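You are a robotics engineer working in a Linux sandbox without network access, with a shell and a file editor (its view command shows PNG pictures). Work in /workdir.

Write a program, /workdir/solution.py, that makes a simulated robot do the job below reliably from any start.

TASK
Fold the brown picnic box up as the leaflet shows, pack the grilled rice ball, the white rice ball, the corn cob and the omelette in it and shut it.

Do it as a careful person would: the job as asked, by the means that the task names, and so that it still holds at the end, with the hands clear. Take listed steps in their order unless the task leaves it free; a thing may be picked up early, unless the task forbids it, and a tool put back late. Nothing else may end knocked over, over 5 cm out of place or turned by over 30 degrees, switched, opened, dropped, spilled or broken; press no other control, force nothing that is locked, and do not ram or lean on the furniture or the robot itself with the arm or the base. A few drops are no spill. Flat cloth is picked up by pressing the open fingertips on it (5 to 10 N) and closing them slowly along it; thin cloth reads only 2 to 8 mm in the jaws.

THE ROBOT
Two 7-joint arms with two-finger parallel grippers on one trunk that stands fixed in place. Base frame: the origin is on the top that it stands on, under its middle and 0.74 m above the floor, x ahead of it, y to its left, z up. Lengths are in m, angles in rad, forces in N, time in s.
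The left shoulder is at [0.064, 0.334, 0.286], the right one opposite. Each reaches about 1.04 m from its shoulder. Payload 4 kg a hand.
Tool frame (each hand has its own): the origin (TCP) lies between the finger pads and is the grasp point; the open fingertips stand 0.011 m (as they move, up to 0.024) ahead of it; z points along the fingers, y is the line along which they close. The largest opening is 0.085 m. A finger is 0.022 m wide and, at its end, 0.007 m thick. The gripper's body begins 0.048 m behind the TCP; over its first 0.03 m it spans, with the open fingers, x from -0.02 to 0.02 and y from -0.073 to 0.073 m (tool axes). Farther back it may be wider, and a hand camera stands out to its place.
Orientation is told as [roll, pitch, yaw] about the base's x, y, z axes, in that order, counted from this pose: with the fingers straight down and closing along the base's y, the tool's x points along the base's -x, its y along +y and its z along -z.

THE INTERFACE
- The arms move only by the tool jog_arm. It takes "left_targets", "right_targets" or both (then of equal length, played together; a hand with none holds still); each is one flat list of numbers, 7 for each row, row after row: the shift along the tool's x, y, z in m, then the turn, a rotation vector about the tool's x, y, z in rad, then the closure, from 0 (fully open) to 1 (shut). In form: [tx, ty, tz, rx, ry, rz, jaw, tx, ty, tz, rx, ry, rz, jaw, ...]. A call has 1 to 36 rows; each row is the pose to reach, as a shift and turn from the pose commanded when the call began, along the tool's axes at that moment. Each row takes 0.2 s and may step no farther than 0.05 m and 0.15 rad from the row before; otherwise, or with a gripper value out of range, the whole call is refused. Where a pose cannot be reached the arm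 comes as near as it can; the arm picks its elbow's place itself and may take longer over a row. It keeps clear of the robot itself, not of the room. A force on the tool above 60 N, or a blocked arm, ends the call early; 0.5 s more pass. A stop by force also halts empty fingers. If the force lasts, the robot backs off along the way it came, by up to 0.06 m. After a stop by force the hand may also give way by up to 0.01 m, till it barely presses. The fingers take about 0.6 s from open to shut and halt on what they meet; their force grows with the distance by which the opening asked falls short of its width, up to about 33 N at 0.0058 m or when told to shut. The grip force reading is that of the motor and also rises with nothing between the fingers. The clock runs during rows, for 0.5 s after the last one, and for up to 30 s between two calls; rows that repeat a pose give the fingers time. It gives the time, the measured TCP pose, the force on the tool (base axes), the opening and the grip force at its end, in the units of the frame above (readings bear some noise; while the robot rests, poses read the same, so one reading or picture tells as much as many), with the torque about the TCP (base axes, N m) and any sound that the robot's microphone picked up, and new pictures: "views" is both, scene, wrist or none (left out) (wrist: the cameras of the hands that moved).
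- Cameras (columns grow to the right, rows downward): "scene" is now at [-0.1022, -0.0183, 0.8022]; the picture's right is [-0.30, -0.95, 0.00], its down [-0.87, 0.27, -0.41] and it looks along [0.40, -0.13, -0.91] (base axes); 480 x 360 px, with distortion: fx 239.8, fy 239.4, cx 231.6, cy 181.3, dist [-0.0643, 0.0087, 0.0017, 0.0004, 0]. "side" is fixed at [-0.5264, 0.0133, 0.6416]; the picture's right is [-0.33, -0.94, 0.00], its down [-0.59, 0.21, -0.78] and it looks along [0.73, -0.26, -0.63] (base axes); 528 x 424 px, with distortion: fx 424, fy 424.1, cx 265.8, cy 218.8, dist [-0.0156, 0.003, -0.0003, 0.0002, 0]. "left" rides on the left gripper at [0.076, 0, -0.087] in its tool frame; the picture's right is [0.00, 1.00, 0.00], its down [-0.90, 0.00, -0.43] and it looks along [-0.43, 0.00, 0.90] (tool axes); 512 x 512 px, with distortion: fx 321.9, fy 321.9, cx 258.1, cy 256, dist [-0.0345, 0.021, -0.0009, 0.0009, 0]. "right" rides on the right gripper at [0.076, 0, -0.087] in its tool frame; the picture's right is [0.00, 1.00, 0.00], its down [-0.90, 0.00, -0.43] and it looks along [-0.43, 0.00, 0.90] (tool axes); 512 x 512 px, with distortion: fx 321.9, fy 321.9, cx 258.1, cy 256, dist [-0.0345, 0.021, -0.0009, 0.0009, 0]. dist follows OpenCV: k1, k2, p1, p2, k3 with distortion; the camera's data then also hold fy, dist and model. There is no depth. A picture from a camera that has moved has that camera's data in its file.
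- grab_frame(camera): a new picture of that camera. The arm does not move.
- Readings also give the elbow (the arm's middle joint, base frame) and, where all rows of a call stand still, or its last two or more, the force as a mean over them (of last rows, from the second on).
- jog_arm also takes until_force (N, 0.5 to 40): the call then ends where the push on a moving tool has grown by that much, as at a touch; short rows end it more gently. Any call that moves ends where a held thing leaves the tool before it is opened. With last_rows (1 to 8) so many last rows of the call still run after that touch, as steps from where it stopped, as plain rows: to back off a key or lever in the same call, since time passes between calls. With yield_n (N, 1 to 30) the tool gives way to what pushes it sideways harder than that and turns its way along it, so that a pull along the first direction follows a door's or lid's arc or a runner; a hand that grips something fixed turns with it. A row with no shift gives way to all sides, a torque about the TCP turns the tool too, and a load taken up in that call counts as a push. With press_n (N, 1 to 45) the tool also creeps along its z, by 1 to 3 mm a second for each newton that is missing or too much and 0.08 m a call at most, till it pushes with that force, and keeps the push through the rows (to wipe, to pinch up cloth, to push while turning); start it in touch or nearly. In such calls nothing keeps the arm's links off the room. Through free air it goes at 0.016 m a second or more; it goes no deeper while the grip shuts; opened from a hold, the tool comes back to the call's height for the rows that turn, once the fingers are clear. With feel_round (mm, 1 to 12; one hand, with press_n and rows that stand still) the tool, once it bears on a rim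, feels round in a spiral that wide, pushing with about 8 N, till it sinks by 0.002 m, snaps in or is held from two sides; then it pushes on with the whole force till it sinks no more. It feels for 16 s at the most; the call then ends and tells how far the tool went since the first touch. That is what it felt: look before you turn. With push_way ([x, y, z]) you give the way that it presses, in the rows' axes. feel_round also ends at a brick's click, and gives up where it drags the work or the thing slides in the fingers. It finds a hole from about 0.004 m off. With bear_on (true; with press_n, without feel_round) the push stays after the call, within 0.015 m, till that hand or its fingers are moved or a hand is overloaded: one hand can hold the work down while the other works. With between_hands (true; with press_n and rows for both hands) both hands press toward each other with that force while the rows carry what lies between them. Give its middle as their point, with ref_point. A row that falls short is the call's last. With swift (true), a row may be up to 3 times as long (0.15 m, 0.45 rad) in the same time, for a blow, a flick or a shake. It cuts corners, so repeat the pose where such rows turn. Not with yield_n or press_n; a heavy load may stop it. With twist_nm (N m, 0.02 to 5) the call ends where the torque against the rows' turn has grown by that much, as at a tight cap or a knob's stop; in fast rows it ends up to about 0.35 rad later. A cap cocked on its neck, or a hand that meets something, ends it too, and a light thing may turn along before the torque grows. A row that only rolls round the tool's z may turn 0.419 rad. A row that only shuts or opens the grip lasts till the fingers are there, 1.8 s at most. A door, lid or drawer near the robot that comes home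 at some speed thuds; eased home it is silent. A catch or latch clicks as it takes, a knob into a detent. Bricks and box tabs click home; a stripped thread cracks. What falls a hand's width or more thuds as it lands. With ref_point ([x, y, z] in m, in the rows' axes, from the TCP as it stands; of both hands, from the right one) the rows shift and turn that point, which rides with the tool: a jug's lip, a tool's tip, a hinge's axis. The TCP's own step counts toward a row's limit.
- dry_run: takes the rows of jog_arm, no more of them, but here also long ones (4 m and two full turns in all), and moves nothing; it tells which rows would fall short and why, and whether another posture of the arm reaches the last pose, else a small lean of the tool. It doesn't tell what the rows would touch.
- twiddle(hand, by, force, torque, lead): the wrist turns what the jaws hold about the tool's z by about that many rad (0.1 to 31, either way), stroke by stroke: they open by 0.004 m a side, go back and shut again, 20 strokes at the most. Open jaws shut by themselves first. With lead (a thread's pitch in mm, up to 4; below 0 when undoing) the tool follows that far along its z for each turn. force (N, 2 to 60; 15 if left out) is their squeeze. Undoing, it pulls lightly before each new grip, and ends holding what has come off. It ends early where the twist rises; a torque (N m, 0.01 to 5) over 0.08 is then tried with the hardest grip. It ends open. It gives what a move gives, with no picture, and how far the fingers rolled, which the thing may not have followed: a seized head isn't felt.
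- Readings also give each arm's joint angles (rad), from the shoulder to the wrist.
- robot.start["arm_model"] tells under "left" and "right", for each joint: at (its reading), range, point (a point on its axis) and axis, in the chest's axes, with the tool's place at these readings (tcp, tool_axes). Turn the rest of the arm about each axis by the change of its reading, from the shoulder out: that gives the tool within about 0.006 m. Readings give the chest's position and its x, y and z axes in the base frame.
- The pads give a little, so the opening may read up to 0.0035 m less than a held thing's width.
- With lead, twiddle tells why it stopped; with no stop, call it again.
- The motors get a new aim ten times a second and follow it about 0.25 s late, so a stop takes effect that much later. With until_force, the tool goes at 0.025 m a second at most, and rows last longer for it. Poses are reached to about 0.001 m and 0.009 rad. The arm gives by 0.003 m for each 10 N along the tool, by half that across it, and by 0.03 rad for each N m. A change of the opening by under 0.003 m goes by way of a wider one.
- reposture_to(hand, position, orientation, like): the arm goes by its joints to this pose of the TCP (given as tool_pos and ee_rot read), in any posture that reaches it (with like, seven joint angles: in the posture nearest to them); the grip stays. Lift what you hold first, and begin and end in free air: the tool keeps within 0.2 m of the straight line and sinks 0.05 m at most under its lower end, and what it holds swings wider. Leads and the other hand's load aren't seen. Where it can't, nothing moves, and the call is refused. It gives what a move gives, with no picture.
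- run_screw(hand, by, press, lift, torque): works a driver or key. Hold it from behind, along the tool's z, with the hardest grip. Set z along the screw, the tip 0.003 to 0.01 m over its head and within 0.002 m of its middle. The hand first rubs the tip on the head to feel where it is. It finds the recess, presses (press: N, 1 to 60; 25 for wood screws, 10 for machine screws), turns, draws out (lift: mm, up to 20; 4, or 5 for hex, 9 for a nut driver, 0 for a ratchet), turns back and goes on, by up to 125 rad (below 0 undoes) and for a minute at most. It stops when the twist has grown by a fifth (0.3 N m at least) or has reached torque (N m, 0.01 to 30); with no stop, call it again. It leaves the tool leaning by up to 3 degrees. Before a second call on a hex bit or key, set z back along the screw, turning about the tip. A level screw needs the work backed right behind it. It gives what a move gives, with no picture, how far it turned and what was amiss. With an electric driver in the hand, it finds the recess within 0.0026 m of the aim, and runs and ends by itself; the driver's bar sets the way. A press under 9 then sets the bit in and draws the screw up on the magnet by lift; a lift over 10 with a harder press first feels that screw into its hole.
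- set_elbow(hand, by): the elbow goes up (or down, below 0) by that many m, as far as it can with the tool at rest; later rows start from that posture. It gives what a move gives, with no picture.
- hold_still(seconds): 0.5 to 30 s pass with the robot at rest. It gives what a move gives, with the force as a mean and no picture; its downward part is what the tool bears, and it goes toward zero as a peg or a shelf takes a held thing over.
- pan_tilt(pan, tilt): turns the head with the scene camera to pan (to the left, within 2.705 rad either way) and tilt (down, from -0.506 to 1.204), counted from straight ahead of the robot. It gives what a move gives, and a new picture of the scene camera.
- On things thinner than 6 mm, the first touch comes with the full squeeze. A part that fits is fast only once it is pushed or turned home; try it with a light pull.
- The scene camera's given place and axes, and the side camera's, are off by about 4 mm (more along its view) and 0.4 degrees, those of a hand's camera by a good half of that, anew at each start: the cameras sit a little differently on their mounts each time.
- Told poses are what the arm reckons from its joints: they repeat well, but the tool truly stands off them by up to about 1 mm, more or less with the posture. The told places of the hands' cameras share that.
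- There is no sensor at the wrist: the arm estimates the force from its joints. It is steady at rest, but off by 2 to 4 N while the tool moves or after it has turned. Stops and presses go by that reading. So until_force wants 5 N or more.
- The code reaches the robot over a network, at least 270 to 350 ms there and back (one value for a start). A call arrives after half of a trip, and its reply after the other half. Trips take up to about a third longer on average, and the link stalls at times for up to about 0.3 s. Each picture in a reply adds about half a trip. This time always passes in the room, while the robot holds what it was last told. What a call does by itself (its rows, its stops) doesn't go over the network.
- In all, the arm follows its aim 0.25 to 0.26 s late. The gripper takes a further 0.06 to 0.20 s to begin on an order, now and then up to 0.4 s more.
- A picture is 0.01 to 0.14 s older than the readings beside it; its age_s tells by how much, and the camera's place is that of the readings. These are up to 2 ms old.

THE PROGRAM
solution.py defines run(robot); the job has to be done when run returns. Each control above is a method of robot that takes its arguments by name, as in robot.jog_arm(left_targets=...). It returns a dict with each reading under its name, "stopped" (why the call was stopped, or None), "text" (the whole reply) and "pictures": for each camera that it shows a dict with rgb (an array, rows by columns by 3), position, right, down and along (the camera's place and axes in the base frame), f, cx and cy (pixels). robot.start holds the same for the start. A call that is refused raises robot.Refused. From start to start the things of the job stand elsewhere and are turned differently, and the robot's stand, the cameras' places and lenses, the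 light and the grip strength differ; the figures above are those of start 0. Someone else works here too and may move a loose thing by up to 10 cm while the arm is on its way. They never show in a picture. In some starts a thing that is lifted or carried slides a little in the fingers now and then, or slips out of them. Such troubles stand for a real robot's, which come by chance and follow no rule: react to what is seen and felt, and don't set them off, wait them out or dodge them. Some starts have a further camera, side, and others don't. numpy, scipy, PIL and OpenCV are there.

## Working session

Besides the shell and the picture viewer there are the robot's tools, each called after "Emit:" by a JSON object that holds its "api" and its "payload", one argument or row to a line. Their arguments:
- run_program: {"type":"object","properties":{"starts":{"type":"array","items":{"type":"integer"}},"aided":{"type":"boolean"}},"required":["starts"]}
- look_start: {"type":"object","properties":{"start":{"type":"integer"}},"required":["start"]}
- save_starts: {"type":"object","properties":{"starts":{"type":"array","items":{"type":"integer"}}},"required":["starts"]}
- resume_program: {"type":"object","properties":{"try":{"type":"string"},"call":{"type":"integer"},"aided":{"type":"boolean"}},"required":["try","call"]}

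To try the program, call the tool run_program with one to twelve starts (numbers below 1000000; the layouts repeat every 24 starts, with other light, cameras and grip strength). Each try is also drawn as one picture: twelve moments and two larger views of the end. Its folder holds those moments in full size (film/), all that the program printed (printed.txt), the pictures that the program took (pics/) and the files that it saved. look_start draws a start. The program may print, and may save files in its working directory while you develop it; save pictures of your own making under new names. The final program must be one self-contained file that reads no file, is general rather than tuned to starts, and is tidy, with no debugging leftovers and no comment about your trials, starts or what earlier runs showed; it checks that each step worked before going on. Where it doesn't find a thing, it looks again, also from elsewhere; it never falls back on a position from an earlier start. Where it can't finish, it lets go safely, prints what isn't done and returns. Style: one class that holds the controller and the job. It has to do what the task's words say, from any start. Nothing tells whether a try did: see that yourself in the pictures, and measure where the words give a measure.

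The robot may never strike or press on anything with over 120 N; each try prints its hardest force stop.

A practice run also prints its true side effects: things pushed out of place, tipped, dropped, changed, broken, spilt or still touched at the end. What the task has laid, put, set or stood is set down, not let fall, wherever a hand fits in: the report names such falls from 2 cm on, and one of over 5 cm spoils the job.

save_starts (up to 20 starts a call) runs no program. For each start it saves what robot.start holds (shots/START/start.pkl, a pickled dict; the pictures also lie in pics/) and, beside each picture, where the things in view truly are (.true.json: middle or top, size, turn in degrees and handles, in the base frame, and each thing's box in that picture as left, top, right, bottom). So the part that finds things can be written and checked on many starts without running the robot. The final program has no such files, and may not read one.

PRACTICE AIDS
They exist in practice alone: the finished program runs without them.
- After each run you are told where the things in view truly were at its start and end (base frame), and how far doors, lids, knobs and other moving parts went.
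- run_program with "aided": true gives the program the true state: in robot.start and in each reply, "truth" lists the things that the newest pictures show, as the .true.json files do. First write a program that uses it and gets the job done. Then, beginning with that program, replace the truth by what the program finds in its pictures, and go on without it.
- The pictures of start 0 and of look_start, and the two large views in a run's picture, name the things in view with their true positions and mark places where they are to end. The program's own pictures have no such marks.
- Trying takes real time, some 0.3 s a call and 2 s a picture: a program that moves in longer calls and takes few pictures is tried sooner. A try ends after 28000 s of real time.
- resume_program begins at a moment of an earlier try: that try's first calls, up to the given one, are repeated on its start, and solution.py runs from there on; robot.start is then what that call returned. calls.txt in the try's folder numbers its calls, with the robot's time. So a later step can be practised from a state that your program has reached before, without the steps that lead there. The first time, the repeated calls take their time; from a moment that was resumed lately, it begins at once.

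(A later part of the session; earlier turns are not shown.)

```bash
cd /workdir && ls && wc -l src/*.py && cat /tmp/simall.txt | tail -30
```

```text
an.py
armmodel.txt
cam.py
core.py
e1.py
e2.py
e3.py
e4.py
e5.py
e6.py
e7.py
e8.py
e9.py
e9_shut.py
ea.py
ed.py
er.py
lay.py
lay.txt
lib.py
lk.py
mk
mont.py
pics
plot.py
pt.py
pv.py
room.py
runs
sh.py
shots
sim.py
simrun
solution.py
src
src_055
src_ctx6a
src_old
start0
t1.py
t10.py
t11.py
t12.py
t13.py
t14.py
t2.py
t3.py
t4.py
t5.py
t6.py
t7.py
t8.py
t9.py
tr.py
v
xlib.py
   328 src/a_head.py
   295 src/b_sight.py
   300 src/b_strokes.py
   403 src/c_ctrl.py
   198 src/d_look.py
   129 src/dev.py
   358 src/e_job.py
  2011 total
0 > ls:l1.2 > rs:l1.2 lbe:l0.1 lfe:r0.1 rbe:r0.7 rfe:r1.1 inne:r0.8 fron:r0.5 > flap:l0.6 lw:l0.9 > rw:r1.1 back:l0.6 wrb:r1.5 > grb:r0.6 omel:r0.8 > cc:r0.4 > lid:l1.1 | calls 387 t 229
1 rs:l1.2 > ls:l1.9 lbe:l0.6 rfe:l0.9 lfe:r1.3 > rbe:l0.2 inne:r0.5 fron:r0.6 > flap:l0.6 rw:r1.3 > lw:l1.1 > back:l0.3 cc:r0.3 grb:r0.3 wrb:r0.3 omel:r0.3 lid:r1.0 | calls 237 t 56
Trying again: the hands cannot get at the right wing.
2 rs:r0.8 > ls:l0.8 rbe:l0.2 rfe:r0.7 lbe:l1.0 > lfe:r0.6 inne:r1.3 fron:r0.2 > lw:l0.3 flap:l0.5 > > > > RECOVER > > rw:r1.4 > back:l1.1 wrb:l0.3 omel:l0.2 cc:r0.7 grb:r0.7 lid:r0.9 | calls 257 t 211
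3 > ls:r0.6 > > rs:l1.0 lfe:l0.2 rfe:l0.2 lbe:r0.6 rbe:l0.8 inne:l0.3 fron:l0.2 > rw:l0.9 flap:l0.9 > lw:r2.3 > back:l0.7 wrb:r0.7 omel:r1.2 > cc:l0.5 grb:l0.9 lid:l1.1 | calls 298 t 204
4 rs:l0.8 > ls:r1.3 rfe:r0.1 lfe:r0.2 rbe:l0.4 > lbe:r0.6 inne:r0.8 fron:r0.2 > flap:r0.5 lw:l0.6 > rw:r1.0 back:r0.3 cc:r1.0 grb:r1.4 > wrb:r0.4 omel:r0.6 lid:r0.8 | calls 234 t 99
5 ls:r0.5 rs:l0.9 rbe:l0.1 lfe:r0.1 rfe:r0.2 lbe:r0.8 inne:r0.4 fron:r0.2 > flap:l0.4 lw:r0.8 rw:l1.3 > back:r0.4 cc:r0.2 grb:r0.3 wrb:r0.3 omel:r0.6 lid:r0.9 | calls 217 t 36
6 ls:l0.7 > rs:r0.8 lbe:r0.2 lfe:r0.3 > rfe:r0.3 rbe:l0.2 inne:l0.6 fron:l0.6 > rw:l0.4 flap:r0.7 > lw:l2.5 back:l0.3 wrb:l0.9 omel:l0.9 cc:l1.2 grb:l1.4 lid:l0.9 | calls 265 t 72
7 > rs:r0.6 > ls:l1.6 lbe:l0.3 rbe:l0.6 lfe:l1.0 > rfe:l0.6 > inne:l1.3 fron:l0.5 > rw:l1.1 > flap:l1.8 > lw:l1.9 > back:l0.6 > cc:l0.5 wrb:l0.7 omel:l0.8 > grb:l0.9 > lid:l1.1 | calls 375 t 279
8 > ls:r1.4 > rs:l1.5 rbe:l0.2 rfe:l0.2 lfe:r0.9 lbe:l1.2 inne:r0.7 fron:r0.5 lw:l0.6 > flap:l0.8 > rw:r1.4 > back:l0.8 cc:l0.3 grb:l0.3 wrb:r0.7 omel:r0.5 lid:r1.1 | calls 252 t 186
9 > ls:r0.8 > > rs:l1.1 rfe:l0.1 lbe:r0.1 rbe:r0.3 > lfe:l0.3 inne:l0.4 fron:l0.3 > flap:r0.6 lw:r0.5 rw:l1.4 back:r0.5 cc:l0.5 wrb:l1.0 grb:l1.0 > omel:r1.3 > lid:r0.9 | calls 332 t 111
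10 rs:r0.7 > ls:l1.8 lbe:l0.2 lfe:l1.2 > rfe:r0.5 rbe:l0.3 > inne:r0.7 fron:r0.3 flap:l0.7 lw:l1.5 > > > rw:l1.1 > back:l0.4 wrb:l1.0 omel:r0.8 grb:l1.3 > cc:l0.7 > lid:l0.9 | calls 313 t 121
11 > rs:l0.7 > ls:l2.5 lbe:l0.4 > rbe:l0.5 rfe:l0.4 lfe:l1.0 > inne:l1.2 fron:l0.5 > rw:l1.1 > flap:l1.4 > lw:l2.4 > back:l0.5 wrb:l1.3 cc:l1.5 omel:l1.1 > grb:l1.0 > lid:l1.2 | calls 366 t 158
12 rs:r1.2 ls:r1.5 rbe:l0.1 rfe:r0.1 lfe:r0.5 lbe:l1.2 > inne:r0.4 fron:r0.3 > lw:l1.1 > flap:l0.6 rw:r1.6 back:l0.6 wrb:r0.2 cc:r0.4 omel:r0.4 grb:r0.7 lid:r1.0 | calls 218 t 81
13 rs:l0.8 > ls:r0.9 rbe:l0.1 lfe:r0.2 rfe:r0.8 > lbe:l0.3 inne:r0.6 fron:r0.6 > lw:l0.6 flap:l1.4 > rw:l1.7 back:l1.0 cc:r0.2 grb:r0.3 wrb:r0.3 omel:r0.3 lid:r1.0 | calls 229 t 50
14 > rs:r0.9 > ls:l1.2 > rbe:l0.2 lfe:r0.2 rfe:l0.2 lbe:l0.5 inne:r1.1 fron:r0.1 > flap:l0.3 lw:l0.5 rw:r1.2 back:l0.3 cc:r0.5 wrb:r0.7 omel:l1.0 > grb:r1.1 lid:l1.1 | calls 247 t 85
15 ls:r1.2 > rs:l1.3 rbe:l0.1 rfe:r0.1 lfe:r0.4 > lbe:l0.3 inne:r0.6 fron:r0.5 > flap:r0.6 lw:l1.1 > rw:r1.1 back:r0.5 wrb:r1.3 grb:r1.0 omel:r1.5 > cc:r0.3 lid:r0.9 | calls 250 t 101
```

```bash
cd /workdir && cat src/a_head.py
```

```text
"""Fold a flat card blank into a picnic box, pack four foods in it and shut it.

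One hand holds the box down while the other works a crease. Card springs back, so each crease is
folded well past square. Every stroke is planned against a model of the robot and its surroundings,
the box is shifted when a stroke is out of reach, and each result is measured in the cameras.

Box frame: origin on the table under the middle of the floor, x to the right side, y to the lid.
"""
import contextlib
import itertools
from collections import Counter, namedtuple

import cv2
import numpy as np
from scipy import linalg, ndimage, optimize, sparse
from scipy.spatial.transform import Rotation

HANDS = ("left", "right")
CAMERAS = ("scene",) + HANDS
OTHER = {"left": "right", "right": "left"}
EX, EY, EZ = np.eye(3)
FINGERS_DOWN = np.diag([-1.0, 1.0, -1.0])
MAX_OPENING = 0.085

# Spheres (x, y, z, radius; tool frame) that cover a hand. The first four are the finger pads.
FINGER_SHUT = np.array([[0, .003, .013, .012], [0, .006, -.008, .015], [0, .018, -.034, .022], [0, .038, -.063, .027]])
FINGER_OPEN = np.array([[0, .046, .000, .012], [0, .049, -.021, .015], [0, .055, -.047, .022], [0, .050, -.080, .027]])
HAND_BODY = np.array([[0, 0, -.075, .033], [0, 0, -.12, .042], [0, 0, -.16, .042], [0, 0, -.205, .042],
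                      [0, 0, -.255, .05], [.079, 0, -.1, .028], [-.04, 0, -.102, .028],
                      [.066, .025, -.155, .027], [.066, -.025, -.155, .027]])
PADS = 4
# Spheres (fraction of the link, radius) along the upper arm and the forearm.
UPPER_ARM = np.array([[.2, .062], [.36, .052], [.52, .052], [.68, .052], [.84, .06], [1, .068]])
FOREARM = np.array([[.2, .06], [.4, .05], [.6, .045], [.8, .05], [1, .056]])
JOINT_LEVER = np.array([.6, .7, .45, .5, .3, .33, .12])

# Panels of the blank: parent, a point of the crease, the way out from it, and the flat outline (mm).
CARD, WALL, LID = 0.0032, 0.0509, 0.163
Panel = namedtuple("Panel", "parent hinge out outline")


def _panels():
    def whole(half):
        return half + [(-x, y) for x, y in half[::-1]]

    table = {
        "floor": (None, (0, 0), (1, 0), whole([(86.6, -86.6), (86.6, 86.6)])),
        "front": ("floor", (0, -86.6), (0, -1), whole([(87, -137.7), (87, -86.6)])),
        "ridge": ("front", (0, -137.7), (0, -1), whole([(84, -144.5), (84, -137.7)])),
        "inner": ("ridge", (0, -144.5), (0, -1), whole([(82, -191.5), (84, -144.5)])),
        "back": ("floor", (0, 86.6), (0, 1), whole([(87, 86.6), (87, 137.5)])),
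        "lid": ("back", (0, 137.5), (0, 1), whole([(82, 137.5), (82, 300.5)])),
        "flap": ("lid", (0, 300.5), (0, 1), whole([(78, 300.5), (67, 343)])),
    }
    for name, s in (("right", 1), ("left", -1)):
        for part, parent, hinge, out, outline in (
                ("side", "floor", (86.6, 0), (1, 0), [(86.6, -83.3), (138, -83.3), (138, 83.3), (86.6, 83.3)]),
                ("tab", "inner", (49, -191.5), (0, -1), [(34, -195), (64, -195), (66, -191.5), (32, -191.5)]),
                ("front ear", name + " side", (113, -83.3), (0, -1),
                 [(90, -143), (126, -143), (136.5, -120), (136.5, -83.3), (90, -83.3)]),
                ("back ear", name + " side", (113, 83.3), (0, 1),
                 [(90, 83.3), (136.5, 83.3), (136.5, 120), (126, 141.5), (90, 141.5)]),
                ("wing", "lid", (82, 233), (1, 0),
                 [(82, 142), (96, 146), (112, 164), (125, 190), (125, 277), (82, 294)])):
            table[f"{name} {part}"] = (parent, (s * hinge[0], hinge[1]), (s * out[0], out[1]),
                                       [(s * x, y) for x, y in outline][::s])
    return {name: Panel(parent, np.array([hinge[0] / 1000, hinge[1] / 1000, CARD / 2]), np.array([*out, 0.0]),
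                        np.array([[x / 1000, y / 1000, CARD / 2] for x, y in outline]))
            for name, (parent, hinge, out, outline) in table.items()}


PANELS = _panels()
TABLE_HALF = np.array([0.35, 0.6])
CHART = np.linspace(-0.8, 0.8, 321, dtype=np.float32)
FLOOR_FEET = np.array([[x, y, -1] for x in (-.07, .07) for y in (-.08, .11)])
LID_FEET = np.array([[x, .28, -1] for x in (-.07, .07)])
LATTICE = np.array([0.014, 0.014, 4])
LEAFLET_SLOPE = 60.5
LEAFLET_CORNERS = np.array([[x, y, z] for x in (-.216, .216) for y, z in ((-.006, 0), (.146, .268), (.2, 0))])
BOARD = np.array([.05, .16, .012])
ROOM_HALF = np.array([.077, .075])
FOOD_MATCH = 0.72
MARGIN = 0.006
ARM_MARGIN = 0.02
BOX_MARGIN = 0.015
HOVER = 0.085
TIP_HALF = np.array([0.011, 0.004])
LEANS = (0, -14, 14, -27, 27, -40, 40)
EAR_PINCH = 0.004
HOLD_FORCE, CREASE_FORCE, TAB_FORCE, DRAG_FORCE, TOUCH_FORCE = 36, 28, 26, 10, 8
WRIST_TORQUE, WRIST_LEVER = 7.0, 0.33
DWELL = 6
FOOD_SQUEEZE = 0.004
ARM_GIVE = np.array([0.0007, 0.0007, 0.00033])
CARRY_HEIGHT = 0.082
EASY_COST = 1.5
MAX_SETBACKS = 4

# How far the told places of the cameras may be off (m, degrees): for good, and from one posture to the next.
CAMERA_DOUBT = np.outer([1, .6, .6], [.004, .004, .006, .4, .4, .4])
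POSE_DOUBT = np.array([.0005, .0005, .0005, .06, .06, .06])
OFFSETS = np.linspace(-.014, .014, 71)
EDGE_REACH = 0.0015
FAR = 9
# How far (x, y, yaw) the box may be from where it is expected: if it may have slid, and if it should not have.
LOOSE, FIRM = np.array([.02, .02, 8]), np.array([.0015, .0015, .5])
BOX_DOUBT = np.array([.0035, .0035, 1.3])
POST = np.array([[0, 0, .03, .055], [.05, 0, .08, .035], [-.06, 0, .08, .045]]
                + [[-.231 * (z - .06), 0, z, .019] for z in np.arange(.1, .7, .015)])

SIDES = ("right side", "left side")
EARS = ("right front ear", "left front ear", "right back ear", "left back ear")
FRONT = ("front", "ridge", "inner", "right tab", "left tab")
FOODS = ("grilled rice ball", "white rice ball", "corn cob", "omelette")
# How far each food may be turned either way before it looks the same again.
FOOD_TURNS = dict(zip(FOODS, (60, 180, 0, 90)))
# Between which slopes the panels have to rest after each kind of fold.
RESTS = {"side": [(70, 102)], "ear": [(76, 135)], "inner": [(32, 100), (122, 285)], "front": [(82, 98), (255, 285)],
         "wing": [(88, 135)], "flap": [(85, 135)], "back": [(15, 100), (20, 110)], "lid": [(80, 98), (176, 190)]}
# The stages come in this order; the steps within a stage may come in any.
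STAGES = (SIDES, EARS, ("inner",), ("front",), ("right wing", "left wing", "flap"), ("back",), FOODS, ("lid",))
SLOTS = np.array([[x, y, CARD] for y in (.037, -.033) for x in (-.038, .038)])

# A stroke is a chain of tool poses with the opening at each and the rows that each leg takes at least.
Stroke = namedtuple("Stroke", "poses openings rows penalty")
# A move is a stroke given to a hand, with the joint angles and covering spheres at each pose.
Move = namedtuple("Move", "hand stroke joints spheres cost")
# A recipe has the strokes that fold a panel and those that hold the box meanwhile, the points that the card sweeps,
# the crease angles that result, the direction in which the hands should be in line and the pose where the holder joins.
Recipe = namedtuple("Recipe", "works holds swept result along joined")
Plan = namedtuple("Plan", "cost work hold")
# A food's frame lies under its middle; the outline is given in that frame.
Food = namedtuple("Food", "frame outline height")
# A view is an undistorted picture. Its shades are the lightness, the warmth and the greenness of each pixel,
# and whether the sight is clear there.
View = namedtuple("View", "name frame lens shades")
# A pattern has pairs of points on a thing and beside it, the cues that weigh the difference of their shades,
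# and how far the thing goes down from each pair.
Pattern = namedtuple("Pattern", "pairs cues depths")
# Where a pattern was found, how well its visible pairs agree with the views (up to 1), and what share is visible.
Find = namedtuple("Find", "frame match share")
# Edges of the card in a view: the rim points, their pixels, metres across the edge per pixel of shift, the size of
# a pixel there, and the likeness to an edge at each of the offsets.
Edges = namedtuple("Edges", "which places gauge grain likeness")
# A fit of the box, with the errors of the cameras and their information matrix, the doubt about the box's place,
# the share of its edges that was found, and the evidence for it.
Fit = namedtuple("Fit", "box angles errors trust doubt match score")


class Trouble(Exception):
    """A step could not be carried out."""


class Amiss(Trouble):
    """Things are not as a step needs them, but it is known how they are."""


class NoWay(Trouble):
    """An arm has no clear way to where it should go; nothing has moved."""


def turn(axis, degrees):
    return Rotation.from_rotvec(np.asarray(axis, float) * np.radians(degrees)).as_matrix()


def pose(position=(0, 0, 0), axes=np.eye(3)):
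    matrix = np.eye(4)
    matrix[:3, :3], matrix[:3, 3] = axes, position
    return matrix


def flat_pose(x, y, yaw):
    return pose((x, y, 0), turn(EZ, yaw))


def yaw_of(frame):
    return np.degrees(np.arctan2(frame[1, 0], frame[0, 0]))


def place_of(frame):
    return np.array([*frame[:2, 3], yaw_of(frame)])


def place_near(frame, place):
    """The place of a frame, with its yaw counted within half a turn of that of another place."""
    return np.array([*frame[:2, 3], place[2] + wrapped(yaw_of(frame) - place[2])])


def apart(frame, other, limits):
    """Whether two frames differ by more than the limits (x, y, yaw)."""
    return np.any(np.abs(place_of(np.linalg.inv(frame) @ other)) > limits)


def shift_and_turn(first, last):
    """The shift and the rotation vector that lead from one pose to another, in the axes of the first."""
    leg = np.linalg.inv(first) @ last
    return np.concatenate([leg[:3, 3], Rotation.from_matrix(leg[:3, :3]).as_rotvec()])


def camera_frame(picture):
    return pose(picture["position"], np.array([picture[axis] for axis in ("right", "down", "along")]).T)


def placed(frame, points):
    return np.asarray(points) @ frame[:3, :3].T + frame[:3, 3]


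def unit(vectors):
    return vectors / np.maximum(np.linalg.norm(vectors, axis=-1, keepdims=True), 1e-9)


def wrapped(degrees):
    return (degrees + 180) % 360 - 180


def panel_frames(angles):
    """The transform that takes each panel from the flat blank to its place at these crease angles."""
    frames = {"floor": np.eye(4)}
    for name, panel in PANELS.items():
        if panel.parent:
            axes = turn(np.cross(panel.out, EZ), angles.get(name, 0))
            frames[name] = frames[panel.parent] @ pose(panel.hinge - axes @ panel.hinge, axes)
    return frames


def block(frame, low, high):
    """An obstacle that fills the span between two corners of a frame."""
    low, high = np.asarray(low, float), np.asarray(high, float)
    return frame @ pose((low + high) / 2), (high - low) / 2


def panel_blocks(box, angles, names=PANELS):
    frames = panel_frames(angles)
    return [block(box @ frames[name], PANELS[name].outline.min(0) - EZ * CARD / 2,
                  PANELS[name].outline.max(0) + EZ * CARD / 2) for name in names]


def post_blocks():
    """The post that carries the scene camera, with its foot and its head."""
    base = np.eye(4)
    return [block(base, (-.042, -.042, 0), (.042, .042, .07)), block(base, (-.1, -.03, .03), (.075, .03, .1)),
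            block(base, (-.25, -.09, .7), (-.07, .09, .9)),
            block(pose((0, 0, .06), turn(EY, -13)), (-.016, -.016, 0), (.016, .016, .72))]


def food_block(food, frame=np.eye(4)):
    middle, size, yaw = cv2.minAreaRect(food.outline.astype(np.float32))
    return frame @ food.frame @ pose((*middle, food.height / 2), turn(EZ, yaw)), np.array([*size, food.height]) / 2


def along_outline(outline, spacing):
    """Evenly spread points of an outline."""
    return np.concatenate([np.linspace(a, b, int(np.linalg.norm(b - a) / spacing) + 1, endpoint=False)
                           for a, b in zip(outline, np.roll(outline, -1, 0))])


def card_points(states):
    """Points on the edges of all panels in these states of the box."""
    return np.unique(np.concatenate([placed(frame, along_outline(PANELS[name].outline, .03)) for angles in states
                                     for name, frame in panel_frames(angles).items()]).round(3), axis=0)


def block_gap(spheres, blocks):
    """The least gap between each set of spheres (..., n, 4) and the blocks."""
    flat = spheres.reshape(-1, 4).astype(np.float32).T
    least = np.full(flat.shape[1], 9, np.float32)
    for frame, half in blocks:
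        axes = frame[:3, :3].T
        local = axes.astype(np.float32) @ flat[:3] - (axes @ frame[:3, 3]).astype(np.float32)[:, None]
        beyond = np.maximum(np.abs(local) - half.astype(np.float32)[:, None], 0)
        least = np.minimum(least, (beyond * beyond).sum(0))
    return (np.sqrt(least) - flat[3]).reshape(spheres.shape[:-1]).min(-1)


def sphere_gap(spheres, others):
    """The least gap between each set of spheres (..., n, 4) and all the other spheres."""
    a, b = spheres.reshape(-1, 4).astype(np.float32), others.reshape(-1, 4).astype(np.float32)
    squared = (a[:, :3] ** 2).sum(1)[:, None] + (b[:, :3] ** 2).sum(1) - 2 * a[:, :3] @ b[:, :3].T
    gaps = (np.sqrt(np.maximum(squared, 0)) - b[:, 3]).min(1) - a[:, 3]
    return gaps.reshape(spheres.shape[:-1]).min(-1)


def cheapest_ways(tolls, start):
    """The cost of reaching each cell of a lattice from the start, and the cell before it; the last axis is a ring."""
    index = np.arange(tolls.size).reshape(tolls.shape)
    links = []
    for step in list(itertools.product((-1, 0, 1), repeat=3))[:13]:
        costs = (tolls + np.roll(tolls, step, (0, 1, 2))) * np.linalg.norm(step) / 2
        links.append([values[np.isfinite(costs)] for values in (costs, index, np.roll(index, step, (0, 1, 2)))])
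    costs, firsts, lasts = map(np.concatenate, zip(*links))
    return sparse.csgraph.dijkstra(sparse.csr_matrix((costs, (firsts, lasts)), (tolls.size, tolls.size)), False,
                                   index[start], return_predecessors=True)


def crowding(gap):
    """What it costs to pass an obstacle at this gap."""
    return 30 * np.maximum(0.03 - gap, 0)


def worth(plans):
    """How good a place of the box is, given the plans that it allows."""
    return sum(max(4 - plan.cost, 1) for plan in plans.values())


def tip_reach(opening):
    """How far the fingertips stand ahead of the TCP."""
    return np.sqrt(0.0575 ** 2 - (opening / 2 - 0.0057) ** 2) - 0.0332


def hand_spheres(tools, openings):
    share = np.broadcast_to(openings, tools.shape[:-2])[..., None, None] / MAX_OPENING
    finger = FINGER_SHUT + share * (FINGER_OPEN - FINGER_SHUT)
    fingers = np.repeat(finger, 2, axis=-2)
    fingers[..., 1::2, 1] *= -1
    local = np.concatenate([fingers, np.broadcast_to(HAND_BODY, tools.shape[:-2] + HAND_BODY.shape)], -2)
    local[..., :3] = local[..., :3] @ np.swapaxes(tools[..., :3, :3], -1, -2) + tools[..., None, :3, 3]
    return local


def link_spheres(points):
    """Spheres along the upper arm and the forearm, from the joint points (n, 7, 3)."""
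    parts = []
    for first, last, cover in ((1, 3, UPPER_ARM), (3, 5, FOREARM)):
        middles = points[:, None, first] + cover[:, :1] * (points[:, None, last] - points[:, None, first])
        parts.append(np.concatenate([middles, np.broadcast_to(cover[:, 1:], middles.shape[:2] + (1,))], -1))
    return np.concatenate(parts, 1)
```

```bash
cd /workdir && cat src/b_sight.py
```

```text
def _slab(name):
    """The eight planes (normal, offset) that bound a flat panel, and which of them are cut edges."""
    outline = np.resize(PANELS[name].outline, (7, 3))
    normals = np.concatenate([[EZ, -EZ], unit(np.cross(np.diff(outline, axis=0), EZ))])
    points = np.concatenate([outline[0] + np.outer([.5, -.5], EZ * CARD), outline[:-1]])
    cut = np.arange(8) > 1
    for other, panel in PANELS.items():
        if name in (other, panel.parent) and "tab" not in other:
            cut &= (np.abs(normals @ panel.out) < .999) | (np.abs((points - panel.hinge) @ panel.out) > 1e-4)
    return np.column_stack([normals, -(normals * points).sum(1)]), cut


SLAB_PLANES, SLAB_CUTS = map(np.array, zip(*map(_slab, PANELS)))


def first_hits(eye, targets, frames):
    """How far each ray from the eye to a target runs till it meets a panel, and whether it meets a cut edge."""
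    planes = np.float32(SLAB_PLANES @ np.linalg.inv(frames))
    slopes = np.float32(unit(targets - eye)) @ planes.reshape(-1, 4)[:, :3].T + 1e-9
    slopes = slopes.reshape(len(targets), *SLAB_CUTS.shape)
    runs = -(planes @ np.float32([*eye, 1])) / slopes
    entries = np.where(slopes < 0, runs, -FAR)
    run = entries.max(2)
    run[(run > np.where(slopes > 0, runs, FAR).min(2)) | (run < 0)] = FAR
    slab = run.argmin(1)
    return run.min(1), SLAB_CUTS[slab, entries[np.arange(len(run)), slab].argmax(1)] & (run.min(1) < FAR)


def make_view(name, picture, spheres):
    """A view from a picture; the spheres cover the parts of the robot."""
    lens = np.array([[picture["f"], 0, picture["cx"]], [0, picture.get("fy", picture["f"]), picture["cy"]], [0, 0, 1]])
    rgb = cv2.undistort(np.float32(picture["rgb"]), lens, np.array(picture.get("dist", np.zeros(5)), float))
    red, green, blue = np.log(cv2.GaussianBlur(rgb, (0, 0), 0.8) + 8).transpose(2, 0, 1)
    frame = camera_frame(picture)
    rows, columns = np.indices(red.shape)[:, 2::4, 2::4]
    rays = unit(np.stack([columns, rows, np.ones_like(rows)], -1) @ np.linalg.inv(lens).T)
    local = placed(np.linalg.inv(frame), spheres[:, :3])
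    tangents = (local ** 2).sum(1) - (spheres[:, 3] * 1.1) ** 2
    hidden = (rays @ local[tangents > 0].T > np.sqrt(tangents[tangents > 0])).any(-1)
    clear = cv2.resize(np.float32(~hidden), red.shape[::-1], interpolation=cv2.INTER_NEAREST)
    return View(name, frame, lens, np.dstack([(red + green + blue) / 3, red - blue, green - (red + blue) / 2, clear]))


def pixels(view, points):
    local = (points - view.frame[:3, 3]) @ (view.frame[:3, :3] @ view.lens.T)
    return local[..., :2] / np.maximum(local[..., 2:], 1e-6)


def sampled(image, places):
    """The image's values at these pixel places; zero outside it."""
    flat = np.float32(np.clip(places, -9, 9999)).reshape(-1, 2)
    grid = np.resize(flat, (len(flat) // 1000 + 1, 1000, 2))
    values = cv2.remap(image, grid, None, cv2.INTER_LINEAR).reshape((-1,) + image.shape[2:])
    return values[:len(flat)].reshape(places.shape[:-1] + image.shape[2:])


def nudged(view, error):
    """The view with its camera shifted and turned (degrees) in its own axes."""
    return view._replace(frame=view.frame @ pose(error[:3], turn(error[3:], 1)))


def masked(view, shapes):
    """The view with these convex shapes, each given by its corners, left out."""
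    mask = np.zeros(view.shades.shape[:2], np.uint8)
    for corners in shapes:
        ahead = corners[(corners - view.frame[:3, 3]) @ view.frame[:3, 2] > 0.02]
        if len(ahead) > 2:
            cv2.fillConvexPoly(mask, cv2.convexHull(np.int32(pixels(view, ahead).round())), 1)
    return view._replace(shades=np.dstack([view.shades[..., :3], view.shades[..., 3] * (1 - mask)]))


def outline_pattern(outline, cue, reaches, count, depth=0.0):
    """Pairs that straddle a level, anticlockwise outline by each of the reaches."""
    ring = np.concatenate([outline, outline[:1]])
    run = np.concatenate([[0], np.cumsum(np.linalg.norm(np.diff(ring, axis=0), axis=1))])
    behind, ahead = (np.stack([np.interp((np.arange(count) + share) / count, run / run[-1], values) for values in ring.T], 1)
                     for share in (0.4, 0.6))
    out = unit(np.cross(ahead - behind, EZ)) * np.resize(reaches, (count, 1))
    return Pattern((behind + ahead)[:, None] / 2 + np.stack([-out, out], 1), np.tile(cue, (count, 1)), np.full(count, depth))


def joined_patterns(*patterns):
    return Pattern(*map(np.concatenate, zip(*patterns)))


def rounded(corners, radius, z=0.0):
    """The outline that keeps this far from a convex polygon."""
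    ways = np.array([turn(EZ, degrees)[:, 0] for degrees in range(5, 360, 10)])
    corners = np.insert(np.array(corners, float), 2, z, axis=1)
    return corners[(ways @ corners.T).argmax(1)] + ways * radius


def _patterns():
    square = np.array([[-1, -1], [1, -1], [1, 1], [-1, 1]])
    triangle = np.array([turn(EZ, degrees)[:2, 0] for degrees in (90, 210, 330)])
    shapes = {"grilled rice ball": rounded(triangle * .0173, .012, .026), "white rice ball": rounded(triangle * .0173, .012, .026),
              "corn cob": rounded([[0, 0]], .0235, .027), "omelette": rounded(square * [.021, .012], .005, .022)}
    cues = {"grilled rice ball": (-.3, 7, -22), "white rice ball": (.7, -4.5, -28), "corn cob": (0, 1, 4), "omelette": (0, .5, 5)}
    patterns = {name: outline_pattern(shape - EZ * .003, cues[name], (.002, .005, .002, .009), 72, shape[0, 2] - .006)
                for name, shape in shapes.items()}
    for name, mark in (("white rice ball", outline_pattern(rounded(square * [.013, .012] - [0, .0085], 0, .026), (-1.5, 0, 0), (.003, .007), 24)),
                       ("corn cob", outline_pattern(rounded([[0, 0]], .016, .027), (0, -1, -6), (.004,), 24)),
                       ("omelette", outline_pattern(shapes["omelette"], (0, 0, 6), (.015,), 36))):
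        patterns[name] = joined_patterns(patterns[name], mark)
    sheet = outline_pattern(rounded((square + [0, 1]) * [.21, .1485], 0), (2.5, -2, -15), (.004, .012, .004, .03), 120)
    patterns.update(table=outline_pattern(rounded(square * TABLE_HALF, 0), (0, -1, 22), (.005, .02, .05), 150),
                    leaflet=sheet._replace(pairs=sheet.pairs @ turn(EX, LEAFLET_SLOPE).T),
                    board=outline_pattern(rounded(square * BOARD[:2], 0, BOARD[2]), (0, 4, 0), (.003, .008, .02), 90, BOARD[2]))
    return shapes, patterns


SHAPES, PATTERNS = _patterns()


def contrasts(view, pattern, frames):
    """How well the view bears out each pair of the pattern in each frame (-1 to 1), and whether it shows that pair."""
    axes, origins = np.float32(frames[:, :3, :3]), np.float32(frames[:, None, :3, 3] - view.frame[:3, 3])
    points = (np.float32(pattern.pairs).reshape(-1, 3) @ np.swapaxes(axes, 1, 2) + origins).reshape(len(frames), -1, 2, 3)
    if pattern.depths.any():
        near = np.einsum("npk,npk->np", points[:, :, 0] - points[:, :, 1], points[:, :, 0]) > 0
        points[..., 2] -= (near * pattern.depths)[..., None]
    local = points.reshape(-1, 3) @ np.float32(view.frame[:3, :3] @ view.lens.T)
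    shades = sampled(view.shades, local[:, :2] / np.maximum(local[:, 2:], 1e-6)).reshape(len(frames), -1, 2, 4)
    shown = shades[:, :, 0, 3] * shades[:, :, 1, 3] > .99
    return np.tanh(np.einsum("npk,pk->np", shades[:, :, 0, :3] - shades[:, :, 1, :3], np.float32(pattern.cues))) * shown, shown


def search(views, pattern, guess, span, step):
    """Find a pattern within the span (x, y, yaw) of a guessed frame, on a lattice of this step and then more finely."""
    def judged(places):
        frames = np.tile(np.eye(4), (len(places), 1, 1))
        frames[:, :3, :3], frames[:, :2, 3] = turn(places[:, 2:] * EZ, 1), places[:, :2]
        agreed, shown = np.sum([contrasts(view, pattern, guess @ frames) for view in views], 0)
        return np.stack([(agreed / np.maximum(shown, 1)).mean(1), (shown > 0).mean(1)], 1)

    counts = np.int32(np.round(np.divide(span, step)))
    places = (np.indices(2 * counts + 1).reshape(3, -1).T - counts) * step
    around = (np.indices((3, 3, 3)).reshape(3, -1).T - 1) * step * np.sign(span)
    for level, keep in enumerate((40, 20, 10, 5, 3, 1), 1):
        scores = np.concatenate([judged(part) for part in np.array_split(places, len(places) // 500 + 1)])
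        best = np.argsort(-scores[:, 0])[:keep]
        place, (score, share) = places[best[0]], scores[best[0]]
        places = np.unique((places[best, None] + around / 2 ** level).reshape(-1, 3), axis=0)
    return Find(guess @ flat_pose(*place), score / max(share, 1e-9), share)


def _rims():
    """Points along both rims of all edges of the flat blank: their panels, places and directions."""
    rims = [(number, a + (b - a) * (k + .5) / count + EZ * side * CARD / 2, unit(b - a))
            for number, panel in enumerate(PANELS.values()) for a, b in zip(panel.outline, np.roll(panel.outline, -1, 0))
            for count in [round(np.linalg.norm(b - a) / 0.012)] for k in range(count) for side in (1, -1)]
    return [np.array(values) for values in zip(*rims)]


RIM_PANEL, RIM_POINT, RIM_WAY = _rims()


def box_frames(box, angles):
    return box @ np.array(list(panel_frames(angles).values()))


def rim_points(frames, eye=EZ):
    """The rim points with the panels in these frames, and the direction across the edge at each as the eye sees it."""
    points = np.einsum("nij,nj->ni", frames[RIM_PANEL, :3, :3], RIM_POINT) + frames[RIM_PANEL, :3, 3]
    return points, unit(np.cross(np.einsum("nij,nj->ni", frames[RIM_PANEL, :3, :3], RIM_WAY), points - eye))


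def box_pattern(eye, angles):
    """Pairs that straddle the outline which the box shows to an eye at this place of the box frame."""
    frames = box_frames(np.eye(4), angles)
    points, across = (values[::2] for values in rim_points(frames, eye))
    across = across * np.resize([.005, .012, .025], (len(points), 1))
    sign = np.subtract(*(first_hits(eye, points + side * across, frames)[0] // FAR for side in (1, -1)))
    pairs = (points[:, None] + (across * sign[:, None])[:, None] * [[-1], [1]])[sign != 0]
    return Pattern(pairs, np.tile((0, 4, 12), (len(pairs), 1)), np.zeros(len(pairs)))


def card_edges(view, frames, names=PANELS):
    """The rim points of these panels that should show as edges, with how much like that the picture is across each."""
    eye = view.frame[:3, 3]
    points, across = rim_points(frames, eye)
    which = np.flatnonzero(np.isin(list(PANELS), list(names))[RIM_PANEL] & (sampled(view.shades, pixels(view, points))[:, 3] > .99))
    points, across = points[which], across[which]
    (run_a, cut_a), (run_b, cut_b) = (first_hits(eye, points + side * across, frames) for side in (-.0005, .0005))
    distance = np.linalg.norm(points - eye, axis=1)
    grain = distance / view.lens[0, 0]
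    to_light, to_warm = (cut_a * 1.0 - cut_b) * (grain < CARD / 2), (run_b < FAR) * 1.0 - (run_a < FAR)
    shows = (np.abs(np.minimum(run_a, run_b) - distance) < .003) & ((np.abs(run_a - run_b) > .008) | (to_light != 0))
    places = pixels(view, points[shows, None] + across[shows, None] * OFFSETS[:, None])
    shades = sampled(view.shades, places)
    step = np.linalg.norm(places[:, 1] - places[:, 0], axis=1)[:, None]
    lighter, warmer = (np.gradient(shades[..., k], axis=1) / step for k in (0, 1))
    to_light, to_warm = to_light[shows, None], to_warm[shows, None]
    slope = (np.maximum(to_warm * warmer, 0) + np.where(to_light, np.maximum(to_light * lighter, 0), np.abs(lighter))
             * np.where(to_warm, 0.3, 0.8)) * (ndimage.minimum_filter1d(shades[..., 3], 3) > .999)
    likeness = slope ** 2 / (ndimage.maximum_filter1d(slope, 13) ** 2 + 0.035 ** 2)
    return Edges(which[shows], places[:, len(OFFSETS) // 2], (places[:, 1] - places[:, 0]) / step ** 2 * (OFFSETS[1] - OFFSETS[0]),
                 grain[shows], likeness)


def matched(edges, reach=EDGE_REACH):
    """How well each edge is found where it should be, from 0 to 1."""
    return (edges.likeness * np.exp(-(OFFSETS / (reach + edges.grain[:, None] / 2)) ** 2)).max(1, initial=0)


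def evidence(edges, reach=EDGE_REACH):
    """The log odds that the edges are there, against their being matched by chance."""
    chance = np.clip(edges.likeness.mean(1) * (1 + (reach + edges.grain / 2) / (edges.grain + .0002) / 2), .15, .7)
    return np.log(0.35 + 0.65 * matched(edges, reach) / chance).sum()


def crease_chains(name):
    """The chains of creases that a fold bends; the first is the one that it is about."""
    if name in FRONT:
        return [(("front",), ("ridge", "inner"))]
    if name in ("back", "lid"):
        return [(("back",), ("lid",)), (("flap",),)]
    return [((other,),) for other, panel in PANELS.items() if name in (other, panel.parent)]


def slopes_of(angles, chain):
    """The direction of each link of a chain: the sum of the crease angles up to it."""
    return np.cumsum([sum(angles.get(name, 0) for name in link) for link in chain])


def stands_right(name, angles):
    slopes = slopes_of(angles, crease_chains(name)[0])
    return all(low < slope < high for slope, (low, high) in zip(slopes, RESTS[name.split()[-1]]))


def likely_angles(views, box, angles, chain):
    """The three unlike states in which a chain of panels fits the views best; the creases of a link bend alike."""
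    steps = np.degrees([0.01 / np.ptp(PANELS[link[-1]].outline @ PANELS[link[-1]].out) for link in chain])
    names = [name for name in PANELS if name in sum(chain, ()) or (PANELS[name].parent,) == chain[-1] == ("lid",)]

    def state(slopes):
        return {**angles, **{name: bend / len(link) for link, bend in zip(chain, np.diff(slopes, prepend=0)) for name in link}}

    def score(slopes, reach):
        frames = box_frames(box, state(slopes))
        return sum(evidence(card_edges(view, frames, names), reach) for view in views)

    bends = [np.arange(-55 if link[0] in EARS else 0, 50 + 70 * len(link), step) for link, step in zip(chain, steps)]
    trials, peaks = sorted(np.cumsum(list(itertools.product(*bends)), 1), key=lambda slopes: -score(slopes, .005)), []
    while trials and len(peaks) < 5 * len(chain):
        best = trials[0]
        trials = [slopes for slopes in trials if np.abs((slopes - best) / steps).max() > 1.1]
        for share, reach in ((1 / 3, .003), (1 / 3, .002), (1 / 8, EDGE_REACH)):
            for step in np.diag(steps) * share:
                best = max((best, best - step, best + step), key=lambda slopes: score(slopes, reach))
        peaks.append(best)
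    return [state(slopes) for slopes in sorted(peaks, key=lambda slopes: -score(slopes, EDGE_REACH))[:3]]


def fit_box(views, box, angles, errors, trust, slack):
    """Fit the place of the box, its crease angles and the errors of the cameras to the edges in the views.

    Trust is the information matrix of the camera errors that are given; the fit holds the new one.
    """
    names = list(angles)
    first = 3 + len(names)
    prior = np.concatenate([place_of(box), list(angles.values()), errors.ravel(), np.zeros(6 * len(views))])
    belief = linalg.block_diag(np.diag(np.array([*slack] + [4] * len(names)) ** -2.0), trust,
                               np.diag(np.tile(POSE_DOUBT, len(views)) ** -2.0))

    def scene(state):
        own = state[first + errors.size:].reshape(-1, 6)
        shared = dict(zip(CAMERAS, state[first:].reshape(-1, 6)))
        return ([nudged(view, shared[view.name] + error) for view, error in zip(views, own)],
                flat_pose(*state[:3]), dict(zip(names, state[3:first])))

    def offsets(state):
        seen, *shape = scene(state)
        points = rim_points(box_frames(*shape))[0]
        return np.concatenate([((pixels(view, points[e.which]) - e.places) * e.gauge).sum(1) for view, e in zip(seen, edges)])

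    state, steps = prior, np.diag(np.diag(belief) ** -.5 / 100)
    for reaches in ((.006, .005, .004, .003), (.003, .002, .002, .0015), (.0015, .001, .001, .001), ()):
        seen, *shape = scene(state)
        edges = [card_edges(view, box_frames(*shape)) for view in seen]
        if not reaches:
            break
        likeness, grain = np.concatenate([e.likeness for e in edges]) ** 2, np.concatenate([e.grain for e in edges])
        origin, slopes = state, np.array([offsets(state + step) / step.sum() for step in steps]).T
        for reach in np.repeat(reaches, 2):
            widths = np.hypot(reach, grain)[:, None]
            odds = likeness * np.exp(-((OFFSETS - (slopes @ (state - origin))[:, None]) / widths) ** 2 / 2) + 1e-9
            weighted = slopes.T * odds.max(1) / (0.003 + 3 * grain) ** 2
            information = belief + weighted @ slopes
            state = origin + np.linalg.solve(information, weighted @ (odds @ OFFSETS / odds.sum(1)) + belief @ (prior - origin))
    spread, shared = np.linalg.inv(information), slice(first, first + errors.size)
    return Fit(*shape, state[shared].reshape(errors.shape), np.linalg.inv(spread[shared, shared]),
               np.sqrt(np.diag(spread)[:3]), np.concatenate([[0], *map(matched, edges)]).mean(), sum(map(evidence, edges)))
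```

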